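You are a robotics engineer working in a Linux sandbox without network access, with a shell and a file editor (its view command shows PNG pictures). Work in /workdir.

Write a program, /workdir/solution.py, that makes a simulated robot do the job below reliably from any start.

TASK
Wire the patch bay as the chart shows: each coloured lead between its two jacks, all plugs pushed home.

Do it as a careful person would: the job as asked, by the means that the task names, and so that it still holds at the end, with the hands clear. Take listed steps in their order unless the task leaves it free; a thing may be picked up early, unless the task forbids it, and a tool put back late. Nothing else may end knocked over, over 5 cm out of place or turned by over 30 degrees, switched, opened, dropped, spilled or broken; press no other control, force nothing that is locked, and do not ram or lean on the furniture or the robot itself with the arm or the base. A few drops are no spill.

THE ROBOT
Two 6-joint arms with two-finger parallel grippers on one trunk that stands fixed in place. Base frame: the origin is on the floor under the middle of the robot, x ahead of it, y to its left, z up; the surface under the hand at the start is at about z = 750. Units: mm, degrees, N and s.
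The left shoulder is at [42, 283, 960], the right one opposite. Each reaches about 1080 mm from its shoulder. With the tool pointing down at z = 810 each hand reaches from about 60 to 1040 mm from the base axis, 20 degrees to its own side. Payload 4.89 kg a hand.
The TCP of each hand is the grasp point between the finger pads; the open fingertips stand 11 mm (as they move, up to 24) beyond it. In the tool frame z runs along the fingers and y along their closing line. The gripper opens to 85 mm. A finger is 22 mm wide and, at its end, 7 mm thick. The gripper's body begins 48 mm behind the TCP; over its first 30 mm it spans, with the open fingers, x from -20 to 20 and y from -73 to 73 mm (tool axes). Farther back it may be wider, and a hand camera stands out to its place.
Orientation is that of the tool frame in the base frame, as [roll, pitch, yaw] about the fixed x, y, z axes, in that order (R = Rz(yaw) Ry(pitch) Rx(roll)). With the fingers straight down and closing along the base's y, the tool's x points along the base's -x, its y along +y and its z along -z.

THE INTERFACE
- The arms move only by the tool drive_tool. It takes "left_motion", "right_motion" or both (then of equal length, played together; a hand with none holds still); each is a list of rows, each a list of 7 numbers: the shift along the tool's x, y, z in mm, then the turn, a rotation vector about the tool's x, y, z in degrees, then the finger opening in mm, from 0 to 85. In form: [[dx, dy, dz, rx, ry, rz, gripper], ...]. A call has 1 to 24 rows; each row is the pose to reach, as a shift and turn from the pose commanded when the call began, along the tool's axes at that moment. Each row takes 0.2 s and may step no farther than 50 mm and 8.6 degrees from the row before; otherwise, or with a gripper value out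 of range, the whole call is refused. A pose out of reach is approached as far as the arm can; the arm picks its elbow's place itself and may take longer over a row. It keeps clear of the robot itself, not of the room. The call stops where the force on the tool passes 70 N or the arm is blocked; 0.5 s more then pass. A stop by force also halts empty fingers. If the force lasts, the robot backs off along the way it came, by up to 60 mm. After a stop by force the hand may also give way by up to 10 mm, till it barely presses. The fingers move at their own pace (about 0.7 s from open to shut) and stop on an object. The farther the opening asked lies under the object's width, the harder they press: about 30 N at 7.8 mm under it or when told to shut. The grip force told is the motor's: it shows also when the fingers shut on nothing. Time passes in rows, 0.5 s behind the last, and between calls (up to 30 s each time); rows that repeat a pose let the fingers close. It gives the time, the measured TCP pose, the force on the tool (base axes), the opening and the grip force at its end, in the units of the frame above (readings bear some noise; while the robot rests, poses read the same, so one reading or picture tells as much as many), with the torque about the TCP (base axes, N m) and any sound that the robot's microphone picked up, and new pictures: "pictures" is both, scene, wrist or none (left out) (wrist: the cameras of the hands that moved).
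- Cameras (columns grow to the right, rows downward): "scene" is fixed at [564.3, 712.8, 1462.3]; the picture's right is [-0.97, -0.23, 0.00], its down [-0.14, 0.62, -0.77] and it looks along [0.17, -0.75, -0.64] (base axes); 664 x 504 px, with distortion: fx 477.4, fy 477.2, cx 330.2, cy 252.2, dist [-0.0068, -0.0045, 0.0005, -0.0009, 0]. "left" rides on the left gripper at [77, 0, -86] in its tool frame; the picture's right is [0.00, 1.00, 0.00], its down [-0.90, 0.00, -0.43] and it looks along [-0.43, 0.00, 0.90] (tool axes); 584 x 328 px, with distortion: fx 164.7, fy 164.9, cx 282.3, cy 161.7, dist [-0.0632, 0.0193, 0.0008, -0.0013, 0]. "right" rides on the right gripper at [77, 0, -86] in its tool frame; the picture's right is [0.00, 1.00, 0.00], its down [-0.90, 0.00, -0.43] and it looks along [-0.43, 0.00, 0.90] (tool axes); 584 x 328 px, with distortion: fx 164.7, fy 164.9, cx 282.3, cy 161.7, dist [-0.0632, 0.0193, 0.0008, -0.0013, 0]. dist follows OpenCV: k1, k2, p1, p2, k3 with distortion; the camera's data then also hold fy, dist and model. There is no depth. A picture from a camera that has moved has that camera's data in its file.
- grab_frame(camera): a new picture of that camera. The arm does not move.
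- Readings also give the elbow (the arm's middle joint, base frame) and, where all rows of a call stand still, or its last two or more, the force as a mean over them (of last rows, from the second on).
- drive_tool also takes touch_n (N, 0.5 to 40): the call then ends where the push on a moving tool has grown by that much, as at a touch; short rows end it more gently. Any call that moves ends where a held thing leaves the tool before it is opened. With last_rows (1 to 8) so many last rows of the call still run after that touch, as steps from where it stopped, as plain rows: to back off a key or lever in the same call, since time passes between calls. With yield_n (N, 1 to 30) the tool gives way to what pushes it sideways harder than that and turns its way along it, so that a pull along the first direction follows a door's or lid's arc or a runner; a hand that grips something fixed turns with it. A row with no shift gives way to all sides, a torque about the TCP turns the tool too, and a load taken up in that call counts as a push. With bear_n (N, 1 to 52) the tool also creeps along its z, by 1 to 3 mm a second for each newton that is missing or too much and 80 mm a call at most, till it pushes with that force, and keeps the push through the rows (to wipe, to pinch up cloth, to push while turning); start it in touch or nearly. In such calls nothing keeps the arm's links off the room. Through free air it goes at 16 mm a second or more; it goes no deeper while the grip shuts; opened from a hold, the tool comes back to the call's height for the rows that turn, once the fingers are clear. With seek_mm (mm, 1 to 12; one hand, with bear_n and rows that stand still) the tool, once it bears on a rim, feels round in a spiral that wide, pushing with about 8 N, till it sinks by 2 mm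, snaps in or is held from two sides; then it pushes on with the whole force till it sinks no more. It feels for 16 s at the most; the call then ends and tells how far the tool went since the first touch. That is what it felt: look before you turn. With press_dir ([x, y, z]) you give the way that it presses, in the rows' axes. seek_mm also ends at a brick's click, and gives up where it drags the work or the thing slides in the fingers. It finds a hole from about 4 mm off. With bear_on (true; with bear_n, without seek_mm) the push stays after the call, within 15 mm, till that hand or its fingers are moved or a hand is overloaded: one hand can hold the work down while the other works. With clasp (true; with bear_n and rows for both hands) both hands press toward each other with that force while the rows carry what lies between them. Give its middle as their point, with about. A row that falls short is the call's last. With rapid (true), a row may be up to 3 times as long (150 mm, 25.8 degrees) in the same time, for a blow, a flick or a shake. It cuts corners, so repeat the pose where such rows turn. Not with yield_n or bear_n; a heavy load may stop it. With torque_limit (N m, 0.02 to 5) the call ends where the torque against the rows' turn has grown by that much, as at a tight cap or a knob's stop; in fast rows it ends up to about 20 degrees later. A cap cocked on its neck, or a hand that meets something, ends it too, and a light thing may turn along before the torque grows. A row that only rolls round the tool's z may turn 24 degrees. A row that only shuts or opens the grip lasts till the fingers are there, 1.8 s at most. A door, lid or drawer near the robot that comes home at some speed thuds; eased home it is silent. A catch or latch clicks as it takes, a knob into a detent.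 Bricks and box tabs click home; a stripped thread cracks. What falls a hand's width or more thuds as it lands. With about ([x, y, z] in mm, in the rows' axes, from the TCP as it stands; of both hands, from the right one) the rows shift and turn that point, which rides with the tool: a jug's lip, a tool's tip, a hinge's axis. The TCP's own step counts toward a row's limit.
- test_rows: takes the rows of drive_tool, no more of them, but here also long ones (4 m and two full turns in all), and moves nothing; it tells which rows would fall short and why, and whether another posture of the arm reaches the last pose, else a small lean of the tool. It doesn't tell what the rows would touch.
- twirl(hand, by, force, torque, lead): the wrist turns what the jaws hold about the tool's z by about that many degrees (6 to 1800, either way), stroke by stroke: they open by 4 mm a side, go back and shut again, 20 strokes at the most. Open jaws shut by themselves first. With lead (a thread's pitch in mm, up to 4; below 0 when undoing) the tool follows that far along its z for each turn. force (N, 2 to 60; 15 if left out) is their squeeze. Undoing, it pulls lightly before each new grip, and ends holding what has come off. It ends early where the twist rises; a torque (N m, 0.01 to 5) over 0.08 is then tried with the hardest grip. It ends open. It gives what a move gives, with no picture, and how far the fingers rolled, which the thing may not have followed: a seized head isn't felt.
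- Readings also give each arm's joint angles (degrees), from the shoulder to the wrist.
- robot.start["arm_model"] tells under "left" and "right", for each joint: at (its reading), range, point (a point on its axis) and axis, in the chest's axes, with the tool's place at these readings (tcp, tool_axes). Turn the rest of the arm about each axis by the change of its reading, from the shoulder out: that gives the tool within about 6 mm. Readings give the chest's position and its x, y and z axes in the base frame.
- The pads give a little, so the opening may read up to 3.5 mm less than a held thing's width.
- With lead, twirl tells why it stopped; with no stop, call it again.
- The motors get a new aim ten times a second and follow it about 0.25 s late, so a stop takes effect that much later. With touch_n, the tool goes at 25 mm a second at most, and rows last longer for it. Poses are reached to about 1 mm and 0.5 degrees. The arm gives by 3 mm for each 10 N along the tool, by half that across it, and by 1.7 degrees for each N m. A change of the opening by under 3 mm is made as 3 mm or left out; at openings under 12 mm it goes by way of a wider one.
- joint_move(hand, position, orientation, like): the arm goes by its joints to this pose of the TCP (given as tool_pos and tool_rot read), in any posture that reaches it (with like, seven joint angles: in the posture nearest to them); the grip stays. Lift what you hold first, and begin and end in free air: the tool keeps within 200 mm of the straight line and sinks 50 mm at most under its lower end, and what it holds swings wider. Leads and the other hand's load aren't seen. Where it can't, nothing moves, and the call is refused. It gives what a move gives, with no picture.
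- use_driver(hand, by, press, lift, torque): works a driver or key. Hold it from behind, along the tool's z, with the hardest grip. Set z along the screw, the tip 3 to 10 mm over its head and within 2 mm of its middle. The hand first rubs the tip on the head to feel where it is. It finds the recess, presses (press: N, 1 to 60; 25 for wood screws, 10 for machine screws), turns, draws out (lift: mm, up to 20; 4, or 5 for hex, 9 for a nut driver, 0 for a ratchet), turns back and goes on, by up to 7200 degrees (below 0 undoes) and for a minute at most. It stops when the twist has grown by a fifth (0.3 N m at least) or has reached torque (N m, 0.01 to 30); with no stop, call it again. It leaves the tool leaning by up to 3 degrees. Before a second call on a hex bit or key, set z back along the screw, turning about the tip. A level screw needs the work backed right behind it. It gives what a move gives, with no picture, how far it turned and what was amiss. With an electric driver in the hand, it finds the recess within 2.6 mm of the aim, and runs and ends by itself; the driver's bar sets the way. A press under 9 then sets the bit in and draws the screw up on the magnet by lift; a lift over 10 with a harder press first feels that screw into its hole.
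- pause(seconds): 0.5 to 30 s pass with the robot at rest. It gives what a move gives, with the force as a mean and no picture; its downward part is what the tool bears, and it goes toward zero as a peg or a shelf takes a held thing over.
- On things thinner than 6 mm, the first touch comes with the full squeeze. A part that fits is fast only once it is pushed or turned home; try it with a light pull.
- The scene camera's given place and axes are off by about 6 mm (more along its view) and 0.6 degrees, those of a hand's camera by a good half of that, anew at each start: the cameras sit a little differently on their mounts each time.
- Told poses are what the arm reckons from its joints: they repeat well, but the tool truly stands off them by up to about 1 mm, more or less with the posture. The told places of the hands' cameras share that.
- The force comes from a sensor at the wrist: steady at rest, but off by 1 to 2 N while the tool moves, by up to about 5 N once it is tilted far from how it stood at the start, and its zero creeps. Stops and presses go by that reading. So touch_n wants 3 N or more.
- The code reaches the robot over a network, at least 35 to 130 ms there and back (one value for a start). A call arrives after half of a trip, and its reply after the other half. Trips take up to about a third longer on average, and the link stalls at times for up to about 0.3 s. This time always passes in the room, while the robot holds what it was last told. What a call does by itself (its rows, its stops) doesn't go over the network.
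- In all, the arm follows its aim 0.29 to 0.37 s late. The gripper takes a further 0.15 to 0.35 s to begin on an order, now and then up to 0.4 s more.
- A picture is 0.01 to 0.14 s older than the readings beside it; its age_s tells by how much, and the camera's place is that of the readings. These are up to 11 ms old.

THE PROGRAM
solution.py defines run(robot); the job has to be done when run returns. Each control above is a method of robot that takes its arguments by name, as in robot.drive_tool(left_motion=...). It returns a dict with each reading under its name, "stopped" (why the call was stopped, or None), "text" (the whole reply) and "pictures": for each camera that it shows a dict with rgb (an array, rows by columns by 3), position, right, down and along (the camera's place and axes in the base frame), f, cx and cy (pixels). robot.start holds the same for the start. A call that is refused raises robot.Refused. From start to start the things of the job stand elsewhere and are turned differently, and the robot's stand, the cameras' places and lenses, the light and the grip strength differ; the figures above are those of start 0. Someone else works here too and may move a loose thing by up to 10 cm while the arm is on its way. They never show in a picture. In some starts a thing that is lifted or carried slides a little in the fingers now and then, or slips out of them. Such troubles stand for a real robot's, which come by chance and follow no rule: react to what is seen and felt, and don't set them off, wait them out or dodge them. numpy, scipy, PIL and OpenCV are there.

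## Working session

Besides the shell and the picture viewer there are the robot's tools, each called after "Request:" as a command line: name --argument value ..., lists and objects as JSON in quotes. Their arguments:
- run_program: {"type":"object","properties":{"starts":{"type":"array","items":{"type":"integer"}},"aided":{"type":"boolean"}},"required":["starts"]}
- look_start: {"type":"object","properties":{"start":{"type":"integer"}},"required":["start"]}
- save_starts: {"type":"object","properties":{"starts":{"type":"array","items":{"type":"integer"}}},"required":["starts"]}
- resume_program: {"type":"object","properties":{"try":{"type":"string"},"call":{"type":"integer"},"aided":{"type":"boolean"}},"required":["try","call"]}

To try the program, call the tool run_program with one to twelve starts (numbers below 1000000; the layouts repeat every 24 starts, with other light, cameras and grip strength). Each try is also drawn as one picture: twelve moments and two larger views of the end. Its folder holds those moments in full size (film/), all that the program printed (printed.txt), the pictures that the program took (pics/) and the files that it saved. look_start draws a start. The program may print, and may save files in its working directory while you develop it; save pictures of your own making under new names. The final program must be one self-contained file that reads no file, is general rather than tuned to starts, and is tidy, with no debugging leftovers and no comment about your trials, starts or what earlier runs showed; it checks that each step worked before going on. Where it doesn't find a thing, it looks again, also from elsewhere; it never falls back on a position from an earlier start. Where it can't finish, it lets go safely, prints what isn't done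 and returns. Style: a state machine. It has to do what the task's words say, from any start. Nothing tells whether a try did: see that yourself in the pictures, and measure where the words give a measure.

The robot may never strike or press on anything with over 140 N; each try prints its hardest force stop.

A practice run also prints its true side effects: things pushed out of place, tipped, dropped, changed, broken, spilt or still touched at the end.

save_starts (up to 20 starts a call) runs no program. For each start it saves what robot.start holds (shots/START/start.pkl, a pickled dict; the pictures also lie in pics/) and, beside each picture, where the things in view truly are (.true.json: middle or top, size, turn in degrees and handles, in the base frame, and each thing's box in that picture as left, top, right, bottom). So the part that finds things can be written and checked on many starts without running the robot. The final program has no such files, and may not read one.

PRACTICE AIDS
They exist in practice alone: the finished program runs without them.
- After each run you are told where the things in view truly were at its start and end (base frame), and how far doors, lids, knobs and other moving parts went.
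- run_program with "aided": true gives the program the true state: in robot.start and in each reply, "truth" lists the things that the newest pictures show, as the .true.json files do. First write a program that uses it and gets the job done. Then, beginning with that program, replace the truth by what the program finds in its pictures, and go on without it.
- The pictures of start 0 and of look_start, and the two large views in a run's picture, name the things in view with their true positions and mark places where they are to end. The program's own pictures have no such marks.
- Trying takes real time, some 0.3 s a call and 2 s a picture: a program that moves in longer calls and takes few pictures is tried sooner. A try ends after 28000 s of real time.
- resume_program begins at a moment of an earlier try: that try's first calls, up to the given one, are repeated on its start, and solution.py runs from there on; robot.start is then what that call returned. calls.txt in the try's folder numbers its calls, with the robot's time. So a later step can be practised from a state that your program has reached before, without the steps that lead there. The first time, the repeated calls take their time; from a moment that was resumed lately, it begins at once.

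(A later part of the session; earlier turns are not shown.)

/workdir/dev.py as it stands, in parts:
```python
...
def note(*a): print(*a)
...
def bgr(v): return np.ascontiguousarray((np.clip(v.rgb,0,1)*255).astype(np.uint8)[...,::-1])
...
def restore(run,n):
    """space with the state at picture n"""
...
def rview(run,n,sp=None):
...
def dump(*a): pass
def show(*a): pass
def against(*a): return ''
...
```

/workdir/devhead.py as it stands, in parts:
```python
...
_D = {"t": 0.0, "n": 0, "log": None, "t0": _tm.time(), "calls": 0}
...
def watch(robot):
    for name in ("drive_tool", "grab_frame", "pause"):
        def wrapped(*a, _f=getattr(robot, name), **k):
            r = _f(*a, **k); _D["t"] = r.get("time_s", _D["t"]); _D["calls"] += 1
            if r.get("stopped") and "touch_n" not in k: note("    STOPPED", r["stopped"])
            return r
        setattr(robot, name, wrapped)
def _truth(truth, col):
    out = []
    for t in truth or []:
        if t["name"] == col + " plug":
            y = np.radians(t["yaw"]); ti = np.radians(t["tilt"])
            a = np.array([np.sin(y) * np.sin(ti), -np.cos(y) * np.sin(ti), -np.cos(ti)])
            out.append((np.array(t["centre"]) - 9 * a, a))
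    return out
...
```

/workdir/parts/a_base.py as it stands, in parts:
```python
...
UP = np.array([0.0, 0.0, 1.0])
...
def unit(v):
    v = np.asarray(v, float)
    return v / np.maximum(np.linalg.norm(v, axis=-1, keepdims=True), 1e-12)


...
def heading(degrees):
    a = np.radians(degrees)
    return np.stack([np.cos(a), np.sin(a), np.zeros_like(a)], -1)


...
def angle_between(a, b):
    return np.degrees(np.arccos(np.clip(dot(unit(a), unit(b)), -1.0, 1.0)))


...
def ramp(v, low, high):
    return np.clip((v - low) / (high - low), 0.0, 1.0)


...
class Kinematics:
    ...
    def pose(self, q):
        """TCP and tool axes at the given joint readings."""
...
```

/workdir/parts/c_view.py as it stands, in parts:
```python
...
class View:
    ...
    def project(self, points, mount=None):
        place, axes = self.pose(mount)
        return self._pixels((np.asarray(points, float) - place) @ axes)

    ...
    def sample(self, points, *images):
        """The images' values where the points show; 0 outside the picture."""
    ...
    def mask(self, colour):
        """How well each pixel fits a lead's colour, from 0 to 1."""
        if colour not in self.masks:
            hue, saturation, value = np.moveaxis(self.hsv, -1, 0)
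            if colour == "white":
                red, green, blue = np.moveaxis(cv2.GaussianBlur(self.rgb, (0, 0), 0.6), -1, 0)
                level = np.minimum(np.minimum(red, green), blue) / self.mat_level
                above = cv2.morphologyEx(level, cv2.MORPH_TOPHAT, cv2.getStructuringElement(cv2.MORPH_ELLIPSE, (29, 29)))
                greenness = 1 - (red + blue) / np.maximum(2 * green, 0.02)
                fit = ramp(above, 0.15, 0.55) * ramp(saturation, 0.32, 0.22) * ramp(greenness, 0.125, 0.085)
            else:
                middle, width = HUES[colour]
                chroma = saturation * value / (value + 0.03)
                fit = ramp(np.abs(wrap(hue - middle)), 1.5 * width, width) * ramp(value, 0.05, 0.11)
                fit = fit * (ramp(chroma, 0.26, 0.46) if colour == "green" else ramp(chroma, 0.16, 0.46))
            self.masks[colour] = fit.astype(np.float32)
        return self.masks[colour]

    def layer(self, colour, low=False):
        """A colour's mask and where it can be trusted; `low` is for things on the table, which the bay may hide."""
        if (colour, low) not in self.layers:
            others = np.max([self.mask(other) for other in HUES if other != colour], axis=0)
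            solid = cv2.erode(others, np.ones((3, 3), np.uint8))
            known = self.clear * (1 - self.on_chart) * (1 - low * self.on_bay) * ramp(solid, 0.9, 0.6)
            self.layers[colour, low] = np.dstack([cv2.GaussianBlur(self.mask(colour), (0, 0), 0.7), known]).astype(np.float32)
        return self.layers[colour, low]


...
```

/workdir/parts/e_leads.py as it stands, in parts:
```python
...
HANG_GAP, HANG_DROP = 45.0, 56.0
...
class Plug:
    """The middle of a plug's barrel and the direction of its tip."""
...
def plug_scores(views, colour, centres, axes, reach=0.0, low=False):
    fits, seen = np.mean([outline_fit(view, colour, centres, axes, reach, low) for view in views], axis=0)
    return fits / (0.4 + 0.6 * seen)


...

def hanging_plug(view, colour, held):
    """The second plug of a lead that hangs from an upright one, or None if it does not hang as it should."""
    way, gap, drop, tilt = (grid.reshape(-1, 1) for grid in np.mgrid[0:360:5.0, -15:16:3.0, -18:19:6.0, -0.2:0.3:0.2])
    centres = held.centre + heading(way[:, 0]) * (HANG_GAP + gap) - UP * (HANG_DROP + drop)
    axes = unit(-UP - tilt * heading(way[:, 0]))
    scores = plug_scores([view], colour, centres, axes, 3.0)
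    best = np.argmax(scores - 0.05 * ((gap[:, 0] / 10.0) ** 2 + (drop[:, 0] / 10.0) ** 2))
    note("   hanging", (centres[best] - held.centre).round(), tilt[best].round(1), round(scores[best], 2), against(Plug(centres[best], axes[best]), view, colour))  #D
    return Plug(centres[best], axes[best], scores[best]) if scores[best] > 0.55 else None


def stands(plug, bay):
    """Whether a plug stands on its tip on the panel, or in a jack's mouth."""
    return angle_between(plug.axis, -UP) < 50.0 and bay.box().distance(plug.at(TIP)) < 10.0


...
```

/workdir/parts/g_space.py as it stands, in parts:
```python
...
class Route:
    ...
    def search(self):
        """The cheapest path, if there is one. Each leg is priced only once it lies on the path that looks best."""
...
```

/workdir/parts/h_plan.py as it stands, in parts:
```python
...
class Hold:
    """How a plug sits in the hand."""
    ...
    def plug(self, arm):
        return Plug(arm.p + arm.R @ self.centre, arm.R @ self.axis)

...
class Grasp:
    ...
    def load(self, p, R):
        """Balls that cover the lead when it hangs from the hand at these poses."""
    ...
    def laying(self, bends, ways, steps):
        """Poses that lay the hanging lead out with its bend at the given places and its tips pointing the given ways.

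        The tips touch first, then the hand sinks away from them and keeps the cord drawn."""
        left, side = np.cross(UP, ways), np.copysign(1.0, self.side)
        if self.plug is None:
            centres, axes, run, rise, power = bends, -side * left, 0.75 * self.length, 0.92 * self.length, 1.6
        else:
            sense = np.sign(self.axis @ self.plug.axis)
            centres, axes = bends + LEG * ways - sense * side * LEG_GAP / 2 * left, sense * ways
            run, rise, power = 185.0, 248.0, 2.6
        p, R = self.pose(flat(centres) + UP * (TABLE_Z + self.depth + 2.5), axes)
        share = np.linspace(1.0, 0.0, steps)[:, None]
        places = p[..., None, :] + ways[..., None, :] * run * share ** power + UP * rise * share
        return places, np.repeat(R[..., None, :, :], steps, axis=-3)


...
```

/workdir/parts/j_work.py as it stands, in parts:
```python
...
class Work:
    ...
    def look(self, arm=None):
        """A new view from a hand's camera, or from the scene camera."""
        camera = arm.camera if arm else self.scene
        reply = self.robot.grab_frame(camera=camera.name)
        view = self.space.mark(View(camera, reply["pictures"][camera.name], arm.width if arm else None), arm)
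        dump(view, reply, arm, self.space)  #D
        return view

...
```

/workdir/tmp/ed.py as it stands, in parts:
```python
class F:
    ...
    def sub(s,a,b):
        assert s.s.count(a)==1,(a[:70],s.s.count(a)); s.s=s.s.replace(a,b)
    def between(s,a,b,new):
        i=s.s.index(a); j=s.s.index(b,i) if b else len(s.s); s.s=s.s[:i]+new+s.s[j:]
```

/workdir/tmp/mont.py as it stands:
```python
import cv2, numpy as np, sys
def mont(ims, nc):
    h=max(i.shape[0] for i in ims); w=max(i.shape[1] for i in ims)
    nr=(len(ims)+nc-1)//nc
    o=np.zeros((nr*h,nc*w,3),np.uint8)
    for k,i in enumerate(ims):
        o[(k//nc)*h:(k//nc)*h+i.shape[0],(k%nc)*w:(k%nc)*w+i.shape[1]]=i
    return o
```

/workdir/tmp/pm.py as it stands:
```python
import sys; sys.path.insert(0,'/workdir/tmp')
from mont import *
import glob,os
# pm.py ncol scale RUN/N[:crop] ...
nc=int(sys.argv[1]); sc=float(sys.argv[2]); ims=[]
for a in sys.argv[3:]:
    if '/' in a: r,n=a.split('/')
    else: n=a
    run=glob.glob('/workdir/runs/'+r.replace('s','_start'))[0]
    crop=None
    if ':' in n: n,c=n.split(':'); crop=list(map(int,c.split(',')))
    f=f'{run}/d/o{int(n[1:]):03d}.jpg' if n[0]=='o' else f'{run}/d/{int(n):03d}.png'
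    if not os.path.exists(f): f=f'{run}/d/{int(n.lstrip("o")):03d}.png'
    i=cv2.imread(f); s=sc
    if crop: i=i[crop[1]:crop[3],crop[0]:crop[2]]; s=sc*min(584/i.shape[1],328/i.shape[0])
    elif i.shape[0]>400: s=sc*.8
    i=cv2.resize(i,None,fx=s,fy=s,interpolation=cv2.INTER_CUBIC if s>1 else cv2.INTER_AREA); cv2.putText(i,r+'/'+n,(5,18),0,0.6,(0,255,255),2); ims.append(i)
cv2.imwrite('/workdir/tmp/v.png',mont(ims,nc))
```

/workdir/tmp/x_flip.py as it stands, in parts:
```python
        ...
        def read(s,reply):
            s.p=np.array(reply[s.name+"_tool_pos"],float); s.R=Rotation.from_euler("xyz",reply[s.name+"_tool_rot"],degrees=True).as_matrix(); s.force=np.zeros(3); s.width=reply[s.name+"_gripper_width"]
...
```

View /workdir/tmp/v.png

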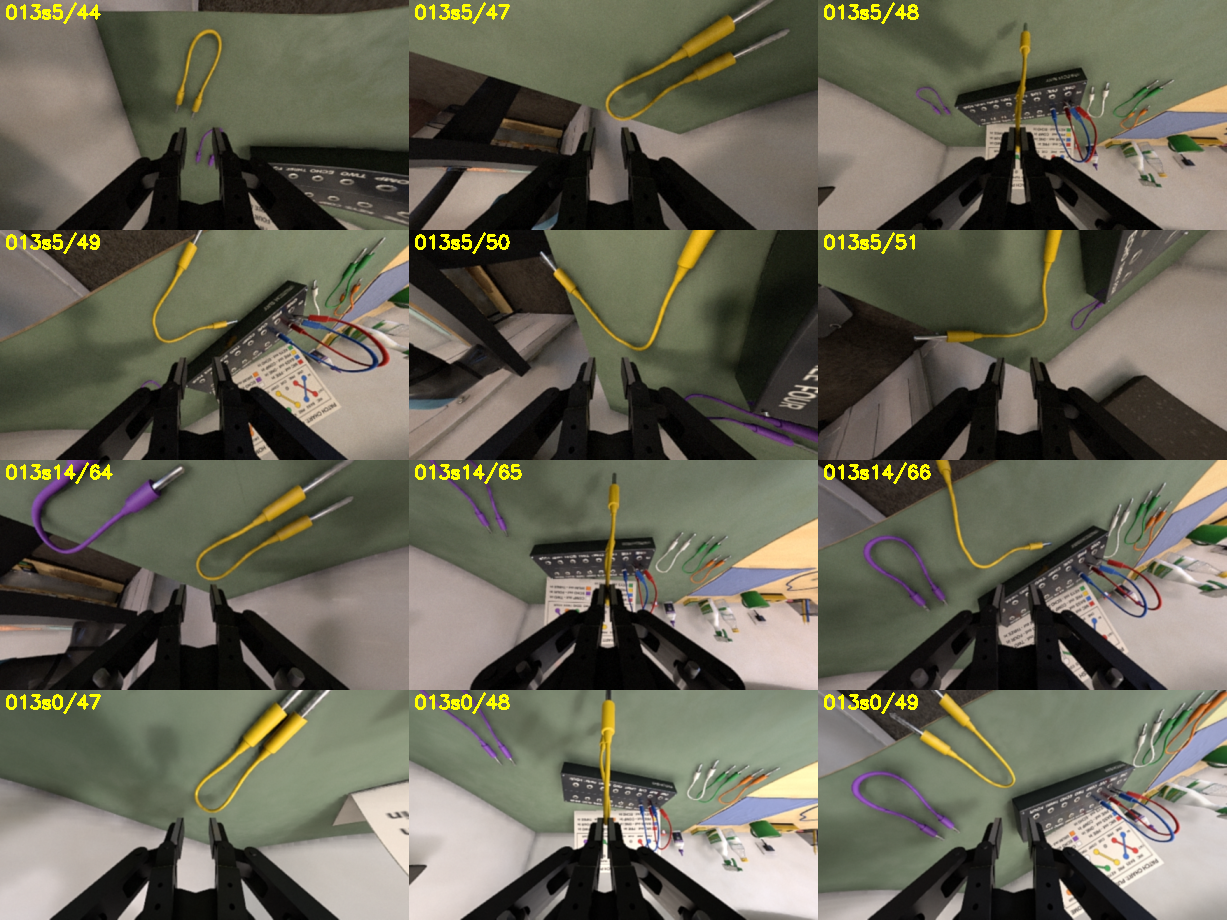

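```bash
cd /workdir; cat > tmp/a1.py <<'E'
from dev import *
import pickle
for run,n,col in (('013_start5',48,'yellow'),('013_start14',65,'yellow'),('013_start0',48,'yellow'),('013_start9',48,'yellow'),('013_start9',31,'blue'),('013_start5',31,'blue'),('013_start14',33,'blue'),('013_start14',38,'blue'),('013_start0',31,'blue')):
    for k in (n-1,n,n+1):
        d=pickle.load(open(f'runs/{run}/d/{k:03d}.pkl','rb'))
        T=[t for t in d['truth'] or [] if t['name']==col+' plug']
        p,R,w=d['arms'][d['cam']]
        print(run,k,round(w,1),p.round(),[(np.round(t['centre']).tolist(),round(t['yaw']),round(t['tilt'])) for t in T], np.linalg.norm(np.subtract(T[0]['centre'],T[1]['centre'])).round() if len(T)>1 else '')
    print()
E
./py tmp/a1.py
```

```text
013_start5 47 27.5 [ 683. -387.  836.] [([786.0, -433.0, 757.0], 74, 90), ([776.0, -471.0, 757.0], 74, 90)] 39.0
013_start5 48 4.0 [ 702. -108.  970.] [([673.0, -96.0, 823.0], -130, 9), ([769.0, -98.0, 831.0], -133, 16)] 96.0
013_start5 49 27.9 [ 698. -224.  896.] [([630.0, -153.0, 757.0], -147, 90), ([784.0, -134.0, 759.0], 152, 96)] 155.0

013_start14 64 27.7 [ 684. -468.  835.] [([791.0, -490.0, 757.0], 89, 90), ([792.0, -530.0, 757.0], 89, 90)] 40.0
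013_start14 65 4.5 [655. -77. 983.] [([610.0, -67.0, 847.0], -128, 17), ([715.0, -68.0, 834.0], -134, 15)] 106.0
013_start14 66 28.3 [ 668. -204.  897.] [([538.0, -196.0, 731.0], -84, 57), ([731.0, -108.0, 757.0], 157, 90)] 214.0

013_start0 47 27.7 [ 855. -480.  835.] [([838.0, -386.0, 757.0], -160, 90), ([855.0, -374.0, 757.0], -150, 90)] 21.0
013_start0 48 4.0 [ 652. -144.  994.] [([591.0, -141.0, 876.0], -129, 27), ([649.0, -145.0, 810.0], -125, 14)] 88.0
013_start0 49 28.1 [ 664. -281.  896.] [([582.0, -319.0, 757.0], -68, 90), ([563.0, -274.0, 757.0], -75, 91)] 49.0

013_start9 47 28.6 [ 778. -434.  841.] [([918.0, -464.0, 757.0], 86, 90), ([916.0, -504.0, 757.0], 86, 90)] 40.0
013_start9 48 3.7 [ 706. -123.  971.] [([716.0, -109.0, 810.0], -132, 6), ([786.0, -115.0, 842.0], -132, 22)] 77.0
013_start9 49 27.5 [ 702. -240.  897.] [([709.0, -143.0, 757.0], 175, 90), ([786.0, -155.0, 758.0], 149, 94)] 78.0

013_start9 30 27.5 [ 708. -443.  842.] [([824.0, -524.0, 757.0], 64, 90), ([807.0, -560.0, 757.0], 64, 90)] 40.0
013_start9 31 3.7 [ 706. -124.  971.] [([708.0, -112.0, 811.0], -134, 5), ([786.0, -121.0, 843.0], -133, 21)] 85.0
013_start9 32 27.5 [ 702. -239.  896.] [([701.0, -145.0, 757.0], -179, 90), ([788.0, -156.0, 757.0], 153, 91)] 88.0

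013_start5 30 27.5 [ 780. -530.  820.] [([926.0, -514.0, 757.0], 109, 90), ([940.0, -552.0, 757.0], 109, 90)] 40.0
013_start5 31 4.0 [741. 255. 966.] [([751.0, 258.0, 812.0], -152, 2), ([818.0, 228.0, 843.0], -152, 19)] 80.0
013_start5 32 27.9 [605. 193. 837.] [([757.0, 228.0, 757.0], 152, 90), ([836.0, 178.0, 759.0], 119, 96)] 94.0

013_start14 32 27.7 [ 819. -520.  844.] [([967.0, -580.0, 757.0], 67, 90), ([952.0, -617.0, 757.0], 68, 90)] 40.0
013_start14 33 3.9 [656.  88. 989.] [([680.0, 103.0, 822.0], -131, 9), ([747.0, 90.0, 875.0], -133, 29)] 86.0
013_start14 34 28.0 [552. -12. 868.] [([724.0, 39.0, 757.0], 149, 88), ([744.0, 26.0, 757.0], -2, 90)] 24.0

013_start14 37 28.0 [678. -78. 848.] [([724.0, 39.0, 757.0], 149, 88), ([744.0, 26.0, 757.0], -2, 90)] 24.0
013_start14 38 3.6 [674.  79. 979.] [([693.0, 100.0, 814.0], -141, 5), ([751.0, 87.0, 866.0], -133, 29)] 79.0
013_start14 39 27.7 [726.   7. 886.] [([724.0, 42.0, 757.0], 155, 88), ([747.0, 29.0, 757.0], 149, 90)] 26.0

013_start0 30 27.7 [ 841. -510.  826.] [([940.0, -553.0, 757.0], 68, 90), ([927.0, -591.0, 757.0], 71, 90)] 40.0
013_start0 31 3.6 [ 641. -144. 1051.] [([714.0, -161.0, 1027.0], 78, 85), ([621.0, -130.0, 846.0], 66, 11)] 206.0
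013_start0 32 27.7 [553.  25. 836.] [([771.0, 55.0, 757.0], 77, 90), ([722.0, -45.0, 757.0], 44, 90)] 111.0
```

```bash
cd /workdir; python3 tmp/pm.py 3 0.7 013s0/88 013s14/111 013s5/104 013s9/87 013s9/94 013s0/87 013s0/88:250,0,430,120 013s14/111:250,0,430,120 013s5/104:250,0,430,120 013s9/87:250,0,430,120 013s9/94:250,0,430,120 013s5/111:250,0,430,120; cat dev.py
```

```text
import glob,sys,pickle,json,time
def note(*a): print(*a)
for f in sorted(glob.glob('/workdir/parts/*.py')): exec(compile(open(f).read(),f,'exec'))
sys.path.insert(0,'/workdir/tmp')
from mont import mont
np.set_printoptions(suppress=True,linewidth=160,legacy="1.25")
def start_views(s):
    st=pickle.load(open(f'/workdir/shots/{s}/start.pkl','rb'))
    return st,[View(Camera(n,st['pictures'][n]),st['pictures'][n],None if n=='scene' else 85) for n in ('scene','left','right')]
def ld(run,n): return pickle.load(open(glob.glob(f'/workdir/runs/{run}*')[0]+f'/{n}.pkl','rb'))
def bgr(v): return np.ascontiguousarray((np.clip(v.rgb,0,1)*255).astype(np.uint8)[...,::-1])
class Fake:
    def __init__(s,st): s.start=st
def put(arm,p,R):
    arm.read({arm.name+'_tool_pos':p,arm.name+'_tool_rot':Rotation.from_matrix(R).as_euler('xyz',degrees=True),arm.name+'_ft_force':[0,0,0],arm.name+'_gripper_width':28})
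def fake_space(s):
    st,vs=start_views(s); T=Table(vs); V=vs[0]; arms=[Arm(Fake(st),n) for n in ('left','right')]; sp=Space(arms,T)
    sp.chart=search_chart(V,T.point(T.front+400,(T.left+T.right)/2),360,bearing(T.axes[:,0])-90+np.arange(-40,41,2.))[0]
    sp.bay=search_bay(V,T.point(T.front+280,(T.left+T.right)/2),300,bearing(T.axes[:,0])-90+np.arange(-35,36,1.),{})[0]
    sp.mark(V)
    for a in arms: put(a,*sp.rest_pose(a))
    return sp,V,sp.chart.read(V)
def draw(v,leads={},plugs=(),scale=1.0):
    im=cv2.resize(bgr(v),None,fx=scale,fy=scale,interpolation=cv2.INTER_CUBIC)
    def px(p): return tuple(np.clip((v.project(p)+.5)*scale-.5,-5000,5000).round().astype(int).tolist())
    ps=list(plugs)
    for c,l in leads.items():
        for b in l.cord: cv2.circle(im,px(b[:3]),1,(255,0,255),-1)
        ps+=l.plugs
    for p in ps:
        cv2.line(im,px(p.at(-16.)),px(p.at(16.)),(255,255,0),1); cv2.circle(im,px(p.at(TIP)),2,(0,255,255),1)
    return im
def cmp_plug(p,truth):
    if not truth: return None
    c,a=min(truth,key=lambda q:np.linalg.norm(q[0]-p.centre)); d=p.centre-c; al=d@a
    return f'along {al:.1f} off {(d-al*a).round(1)} ang {angle_between(a,p.axis):.1f} score {p.score:.2f}'
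def dd(run,n):
    r=glob.glob(f'/workdir/runs/{run}*')[0]; d=pickle.load(open(f'{r}/d/{n:03d}.pkl','rb')); d['rgb']=cv2.imread(f'{r}/d/{n:03d}.png')[...,::-1].copy(); return d
def restore(run,n):
    """space with the state at picture n"""
    d=dd(run,n); s=int(glob.glob(f'/workdir/runs/{run}*')[0].split('start')[-1].split('_')[0])
    st=pickle.load(open(f'/workdir/shots/{s%24}/start.pkl','rb'))
    T=Table.__new__(Table); vars(T).update(d['table'])
    arms=[Arm(Fake(st),k) for k in ('left','right')]; sp=Space(arms,T)
    sp.bay=Bay(*d['bay']); sp.chart=Chart(*d['chart']); sp.seated=d['seated']; sp.loose={c:Plug(*v) for c,v in d['loose'].items()}
    sp.lying={c:Lead(cord,[Plug(*p) for p in ps]) for c,(cord,ps) in d['lying'].items()}
    for _ in range(2):
        for a in arms: put(a,*sp.rest_pose(a)); a.stand_by()
    for a in arms: put(a,*d['arms'][a.name][:2]); a.width=d['arms'][a.name][2]
    return sp
def rview(run,n,sp=None):
    d=dd(run,n); cam=Camera(d['cam'],d); cam.mount=d['mount']; cam.gain=d['gain']; cam.mat_share=2.; cam.mat_level=d['mat_level']
    v=View(cam,d,None if d['cam']=='scene' else d['arms'][d['cam']][2]); v.truth=d['truth']; v.n=n; v.d=d
    if sp:
        keep=[(a.p,a.R,a.width) for a in sp.arms]
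        for a in sp.arms: put(a,*d['arms'][a.name][:2])
        sp.mark(v,next((a for a in sp.arms if a.name==d['cam']),None))
        for a,k in zip(sp.arms,keep): put(a,*k[:2]); a.width=k[2]
    return v
W={'red': [(0, 0), (1, 1)], 'blue': [(0, 1), (1, 0)], 'yellow': [(0, 2), (1, 3)], 'green': [(0, 3), (1, 5)], 'white': [(0, 4), (1, 4)], 'purple': [(0, 6), (1, 7)], 'orange': [(0, 7), (1, 6)]}
BGR={'red':(0,0,255),'blue':(255,80,0),'yellow':(0,230,230),'green':(0,180,0),'white':(255,255,255),'purple':(200,0,160),'orange':(0,130,255)}
def topmap(sp,extra=(),sc=1.0):
    T=sp.table; im=np.full((int(760*sc),int(1400*sc),3),60,np.uint8)
    def px(p): q=np.asarray(p)@T.axes; return int((T.left+30-q[1])*sc),int((T.front+680-q[0])*sc)
    cv2.rectangle(im,px(T.point(T.front,T.left)),px(T.point(T.back,T.right)),(90,110,90),-1)
    for b in sp.fixtures():
        for p in b.rim(4.): cv2.circle(im,px(p),1,(0,0,0),-1)
    for j in JACKS: cv2.circle(im,px(sp.bay.jack(j)),int(6*sc),BGR.get(sp.seated.get(j),(150,150,150)),-1 if j in sp.seated else 1)
    for c,l in sp.lying.items():
        for b in l.beads: cv2.circle(im,px(b[:3]),int(b[3]*sc),BGR[c],1)
    for p in extra: cv2.circle(im,px(p),2,(255,0,255),-1)
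    return im
def dump(*a): pass
def show(*a): pass
def against(*a): return ''
def fake_work(sp):
    w=Work.__new__(Work); w.space=sp; w.arms=sp.arms; return w
```

View /workdir/tmp/v.png

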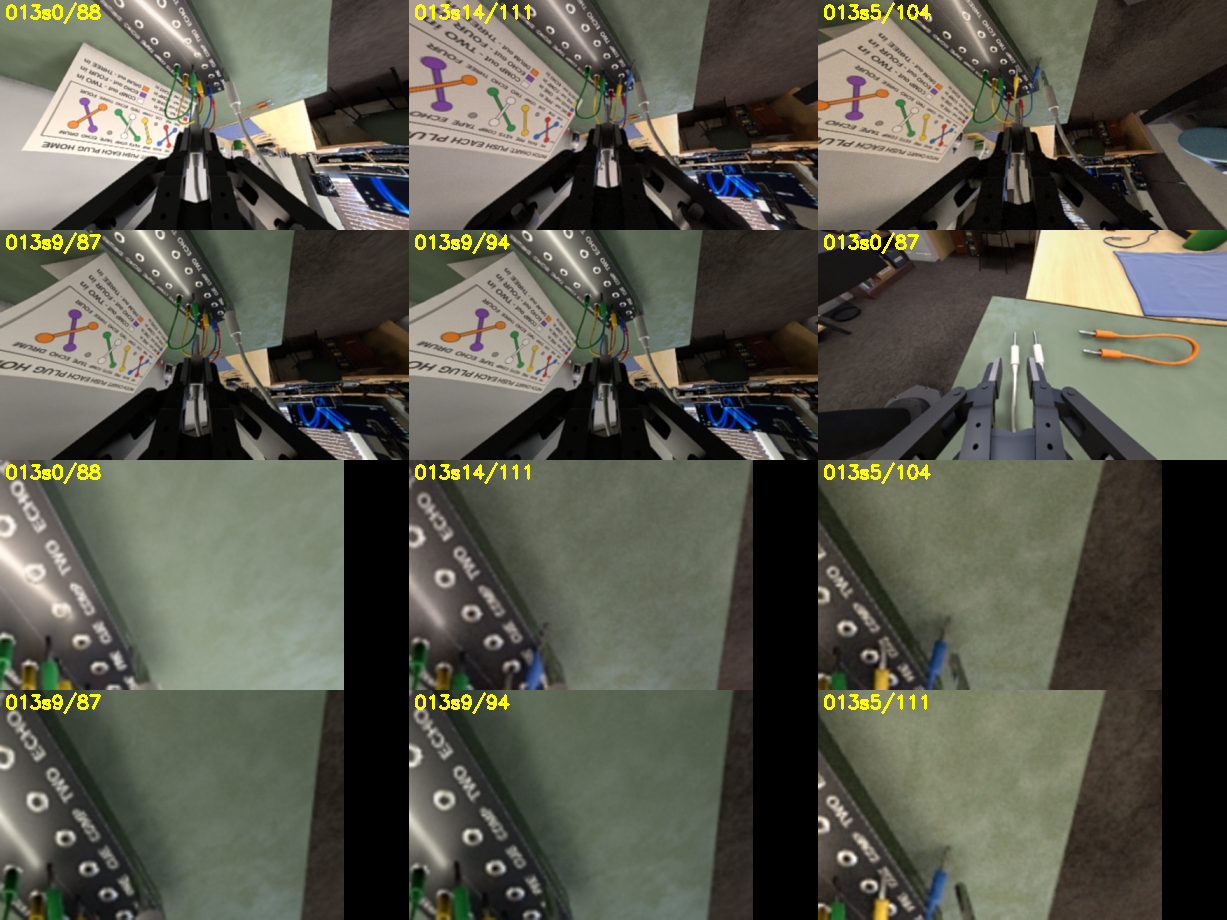

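```bash
cd /workdir; cat > tmp/a2.py <<'E'
from dev import *
exec(open('devhead.py').read().split('def _truth')[1].split('def against')[0].join(['def _truth','']))
ims=[]
for run,n in (('013_start0',88),('013_start14',111),('013_start5',104),('013_start9',87),('013_start9',94),('013_start5',111)):
    v=rview(run,n); T=_truth(v.truth,'white'); c,a=min(T,key=lambda q:q[0][2])
    pts=c+a*np.linspace(-12,12,5)[:,None]; ac=unit(np.cross(a,c-v.pose()[0]))
    print(run,n,'mat',round(v.mat_level,2))
    for off in (-14,-5,0,5,14):
        rgb=v.sample(pts+off*ac,v.rgb).mean(0); print('   ',off,rgb.round(2),'green',(1-(rgb[0]+rgb[2])/2/rgb[1]).round(2))
    u=v.project(c).astype(int); im=bgr(v)[max(u[1]-60,0):u[1]+60,u[0]-60:u[0]+60]
    r,g,b=np.moveaxis(cv2.GaussianBlur(v.rgb,(0,0),.8),-1,0); gr=1-(r+b)/np.maximum(2*g,.02)
    m=(np.clip((0.15-gr)/.2,0,1)*255).astype(np.uint8)[max(u[1]-60,0):u[1]+60,u[0]-60:u[0]+60]
    ims+=[cv2.resize(np.clip(im*1.5,0,255).astype(np.uint8),None,fx=2.5,fy=2.5,interpolation=cv2.INTER_CUBIC),cv2.resize(np.dstack([m]*3),None,fx=2.5,fy=2.5)]
cv2.imwrite('tmp/v.png',mont(ims,4))
E
./py tmp/a2.py
```

```text
013_start0 88 mat 0.54
    -14 [0.57 0.63 0.53] green 0.13
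    -5 [0.62 0.63 0.59] green 0.05
    0 [0.48 0.47 0.43] green 0.04
    5 [0.59 0.57 0.51] green 0.04
    14 [0.55 0.59 0.51] green 0.11
013_start14 111 mat 0.42
    -14 [0.46 0.52 0.46] green 0.11
    -5 [0.37 0.36 0.32] green 0.03
    0 [0.42 0.41 0.37] green 0.03
    5 [0.47 0.46 0.41] green 0.05
    14 [0.4  0.46 0.42] green 0.11
013_start5 104 mat 0.45
    -14 [0.46 0.51 0.46] green 0.1
    -5 [0.4  0.42 0.39] green 0.06
    0 [0.38 0.37 0.34] green 0.02
    5 [0.47 0.46 0.43] green 0.02
    14 [0.45 0.5  0.46] green 0.09
013_start9 87 mat 0.38
    -14 [0.4  0.44 0.38] green 0.12
    -5 [0.31 0.3  0.27] green 0.04
    0 [0.34 0.33 0.29] green 0.03
    5 [0.46 0.44 0.4 ] green 0.03
    14 [0.35 0.39 0.33] green 0.13
013_start9 94 mat 0.38
    -14 [0.4  0.44 0.38] green 0.12
    -5 [0.34 0.35 0.32] green 0.06
    0 [0.33 0.32 0.29] green 0.03
    5 [0.46 0.45 0.4 ] green 0.04
    14 [0.4  0.45 0.37] green 0.13
013_start5 111 mat 0.51
    -14 [0.52 0.59 0.52] green 0.11
    -5 [0.44 0.45 0.41] green 0.06
    0 [0.43 0.42 0.38] green 0.03
    5 [0.52 0.51 0.47] green 0.02
    14 [0.52 0.58 0.53] green 0.1
```

View /workdir/tmp/v.png

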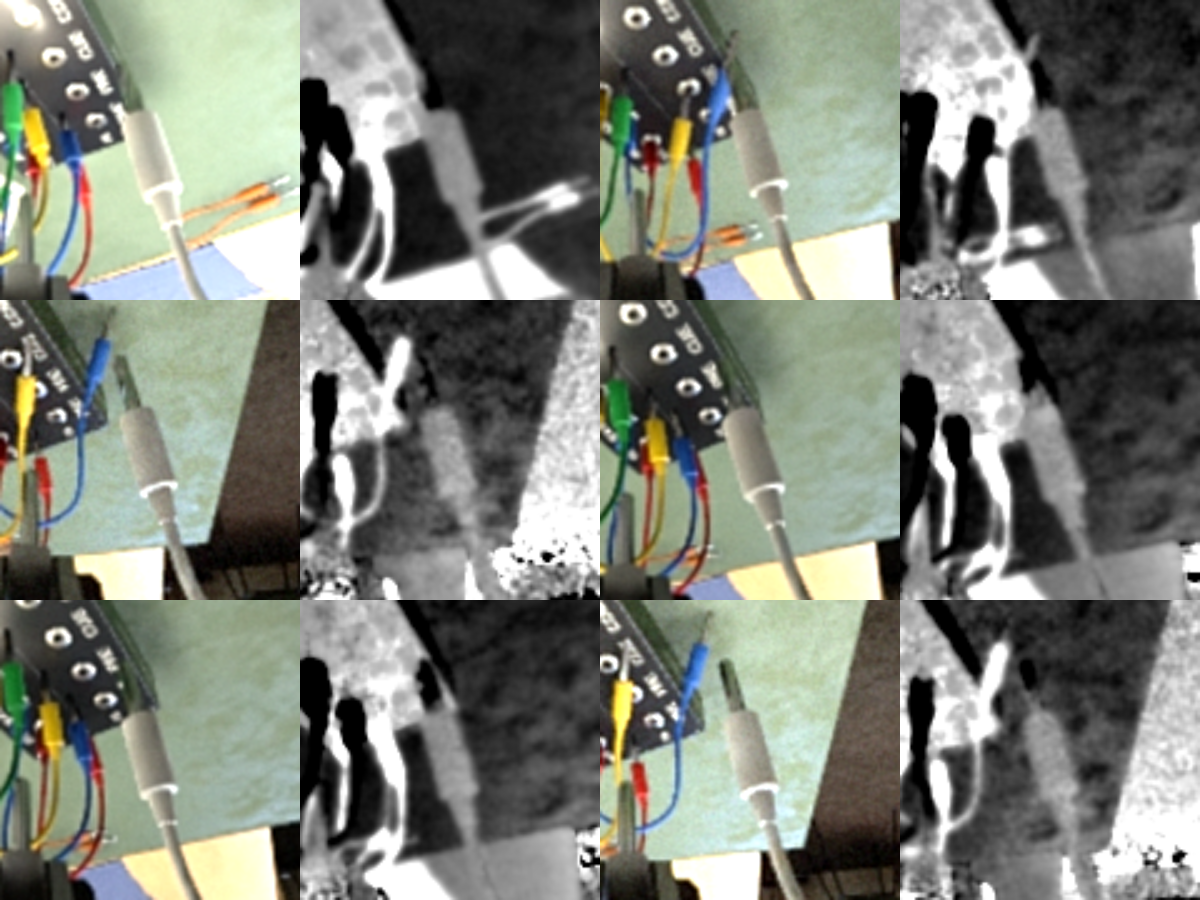

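```bash
cd /workdir/tmp; cat > e1.py <<'E'
from ed import F
with F('c_view.py') as f:
    f.sub('''            if colour == "white":
                red, green, blue''','''            if colour == "shaded white":
                red, green, blue = np.moveaxis(cv2.GaussianBlur(self.rgb, (0, 0), 0.8) + 0.002, -1, 0)
                fit = (ramp(np.abs(red / green - 1.03), 0.1, 0.05) * ramp(np.abs(blue / red - 0.89), 0.11, 0.06)
                       * ramp(green / self.mat_level, 0.35, 0.55))
                fit = np.maximum(fit, self.mask("white"))
            elif colour == "white":
                red, green, blue''')
    f.sub('''            self.layers[colour, low] = np.dstack([cv2.GaussianBlur(self.mask(colour), (0, 0), 0.7), known]).astype(np.float32)''',
'''            own = self.mask("shaded white" if colour == "white" and not low else colour)
            self.layers[colour, low] = np.dstack([cv2.GaussianBlur(own, (0, 0), 0.7), known]).astype(np.float32)''')
with F('h_plan.py') as f:
    f.sub("0.75 * self.length, 0.92 * self.length, 1.6","1.3 * self.length, 0.92 * self.length, 1.2")
with F('e_leads.py') as f:
    f.between('def hanging_plug','def stands','''def hanging_plug(view, colour, held):
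    """The second plug of a lead that hangs from an upright one, or None if it does not show."""
    way, gap, drop, tilt = (grid.reshape(-1, 1) for grid in np.mgrid[0:360:4.0, -15:16:3.0, -18:100:6.0, -0.2:0.3:0.2])
    gap = gap + 22.0 * ramp(drop, 10.0, 50.0)
    centres = held.centre + heading(way[:, 0]) * (HANG_GAP + gap) - UP * (HANG_DROP + drop)
    axes = unit(-UP - tilt * heading(way[:, 0]))
    scores = plug_scores([view], colour, centres, axes, 3.0)
    best = np.argmax(scores - 0.03 * np.hypot(gap[:, 0] / 10.0, drop[:, 0] / 25.0))
    note("   hanging", (centres[best] - held.centre).round(), tilt[best].round(1), round(scores[best], 2), against(Plug(centres[best], axes[best]), view, colour))  #D
    return Plug(centres[best], axes[best], scores[best]) if scores[best] > 0.5 else None


''')
E
python3 e1.py; cat ed.py; cat > a3.py <<'E'
from dev import *
exec(open('devhead.py').read().split('def _truth')[1].split('def dump')[0].join(['def _truth','']))
import re
for s in (0,14,5,9):
    run=f'013_start{s}'; col=None
    for l in open(f'runs/{run}/log.txt'):
        if 'STATE' in l: col=l.split()[-1]
        if 'hanging' in l:
            n=int(re.search(r' p(\d+)\]',l)[1]); sp=restore(run,n); v=rview(run,n,sp)
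            arm=[a for a in sp.arms if a.name==v.d['cam']][0]
            H=Hold(round(angle_between(arm.R[:,2],-UP)),6.); t=time.time(); print(s,n,col,end=''); hanging_plug(v,col,H.plug(arm))
print(time.time()-t)
E
cd ..; ./py tmp/a3.py
```

```text
class F:
    def __init__(s,f): s.f='/workdir/parts/'+f if '/' not in f else f; s.s=open(s.f).read()
    def __enter__(s): return s
    def __exit__(s,t,*a):
        if t is None: open(s.f,'w').write(s.s)
    def sub(s,a,b):
        assert s.s.count(a)==1,(a[:70],s.s.count(a)); s.s=s.s.replace(a,b)
    def between(s,a,b,new):
        i=s.s.index(a); j=s.s.index(b,i) if b else len(s.s); s.s=s.s[:i]+new+s.s[j:]
0 19 red   hanging [-38.  24. -62.] [0.2] 1.0 
0 36 blue   hanging [-33.  48. -74.] [0.2] 0.99 
0 53 yellow   hanging [-40.  12. -56.] [0.2] 0.97 
0 71 green   hanging [-31.  46. -74.] [0.] 0.97 
0 88 white   hanging [-38.  24. -56.] [0.2] 0.92 
0 95 white   hanging [-35.  33. -56.] [0.] 0.91 
0 102 white   hanging [-30.  38. -62.] [0.] 0.97 
0 109 white   hanging [-28.  35. -56.] [0.] 0.97 
0 116 white   hanging [-36.  26. -50.] [0.] 0.99 
14 21 red   hanging [-46.  17. -68.] [0.2] 0.99 
14 53 blue   hanging [-18.  45. -56.] [0.] 0.88 
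14 75 yellow   hanging [-30.  33. -92.] [-0.2] 0.97 
14 93 green   hanging [-45.  32. -68.] [0.] 1.0 
14 111 white   hanging [-42.  23. -62.] [0.2] 0.84 
14 118 white   hanging [-43.  12. -56.] [0.2] 0.84 
14 125 white   hanging [-43.  12. -50.] [0.] 0.93 
14 132 white   hanging [-42.  23. -56.] [0.] 0.83 
14 139 white   hanging [-42.  23. -56.] [0.] 0.93 
5 19 red   hanging [-40. -12. -50.] [0.2] 1.02 
5 36 blue   hanging [-49.  26. -80.] [0.] 1.04 
5 53 yellow   hanging [ -39.   43. -110.] [-0.2] 0.99 
5 61 yellow   hanging [ -16.   49. -116.] [-0.2] 0.95 
5 69 yellow   hanging [ -16.   49. -122.] [-0.2] 0.91 
5 86 green   hanging [-47.  14. -68.] [0.] 0.95 
5 104 white   hanging [-43.  23. -68.] [0.] 0.82 
5 111 white   hanging [-45.  16. -62.] [0.] 0.77 
5 118 white   hanging [-45.  16. -62.] [0.] 0.81 
5 125 white   hanging [-47.  29. -74.] [0.] 0.8 
5 132 white   hanging [-45.  16. -62.] [0.] 0.86 
9 19 red   hanging [-44.   9. -62.] [0.2] 1.04 
9 36 blue   hanging [-46.  13. -62.] [0.2] 0.99 
9 53 yellow   hanging [-42.  23. -62.] [0.] 0.93 
9 70 green   hanging [-39.  24. -68.] [0.2] 0.96 
9 87 white   hanging [-41.  22. -68.] [0.2] 0.86 
9 94 white   hanging [-41.  18. -56.] [0.] 0.94 
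9 101 white   hanging [-41.  18. -50.] [0.] 0.99 
9 108 white   hanging [-39.  14. -50.] [0.] 0.88 
9 115 white   hanging [-41.  25. -62.] [0.] 0.93 
0.7178587913513184
```

```bash
cd /workdir; cat > tmp/x_abort.py <<'E'
_MAXSET = 7
_RESUME = None
class _P(_pk.Pickler):
    def persistent_id(self, o):
        if o is _D["robot"]: return "robot"
        if isinstance(o, type) and globals().get(o.__name__) is o and o.__module__ == Job.__module__: return o.__name__
        if isinstance(o, type) and o.__name__ == "Job": return "Job"
class _U(_pk.Unpickler):
    def persistent_load(self, k): return _D["robot"] if k == "robot" else globals()[k]
class Job(Job):
    def recover(self):
        if sum(self.setbacks.values()) >= _MAXSET + _D.get("set0", 0):
            note("ABORT"); self.work.look(); [self.work.look(a) for a in self.arms]
            return None
        return super().recover()
    def choose_lead(self):
        self.views = []
        for a in self.arms: a.reply = None
        try:
            with open(f"d/state_{_D['calls']}.pkl", "wb") as f: _P(f).dump((self, _D["n"]))
        except Exception as e: note("no snapshot", e)
        return super().choose_lead()
def run(robot):
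    _D["robot"] = robot
    watch(robot)
    try:
        if _RESUME:
            job, _D["n"] = _U(open(f"/workdir/runs/{_RESUME[0]}/d/state_{_RESUME[1]}.pkl", "rb")).load(); _D["calls"] = _RESUME[1]
            _D["set0"] = sum(job.setbacks.values())
            job.survey = job.choose_lead
        else:
            job = Job(robot)
        job.run()
    except Exception:
        note("CRASH", _tb.format_exc()); print(_tb.format_exc()[-400:])
    note("END real", round(_tm.time() - _D["t0"]))
E
cat build.py; python3 build.py tmp/x_abort.py; cat tmp/lg
```

```text
import glob,sys,re
parts=[open(f).read() for f in sorted(glob.glob('/workdir/parts/*.py'))]
text=''.join(parts)
if 'final' in sys.argv:
    text=''.join(l for l in text.splitlines(True) if not l.rstrip().endswith('#D'))
else:
    text+=open('/workdir/devhead.py').read()
    for extra in sys.argv[1:]: text+='\n'+open(extra).read()
compile(text,'solution.py','exec')
open('/workdir/solution.py','w').write(text); print(len(text.splitlines()),'lines')
2336 lines
#!/bin/bash
# lg RUN from to
f=$(ls -d /workdir/runs/$1*|head -1)/log.txt
grep -v -E "      seat|  route |look_at|fixtures: chart|STATE (choose|recover|plan_lead|seat_plug)|   bay |calibrate |sound \['heard: snap" $f | awk -F'[][ ]+' -v a=${2:-0} -v b=${3:-99999} '$2>=a && $2<=b' | cut -c1-${4:-190} | sed 's/  */ /g'
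```

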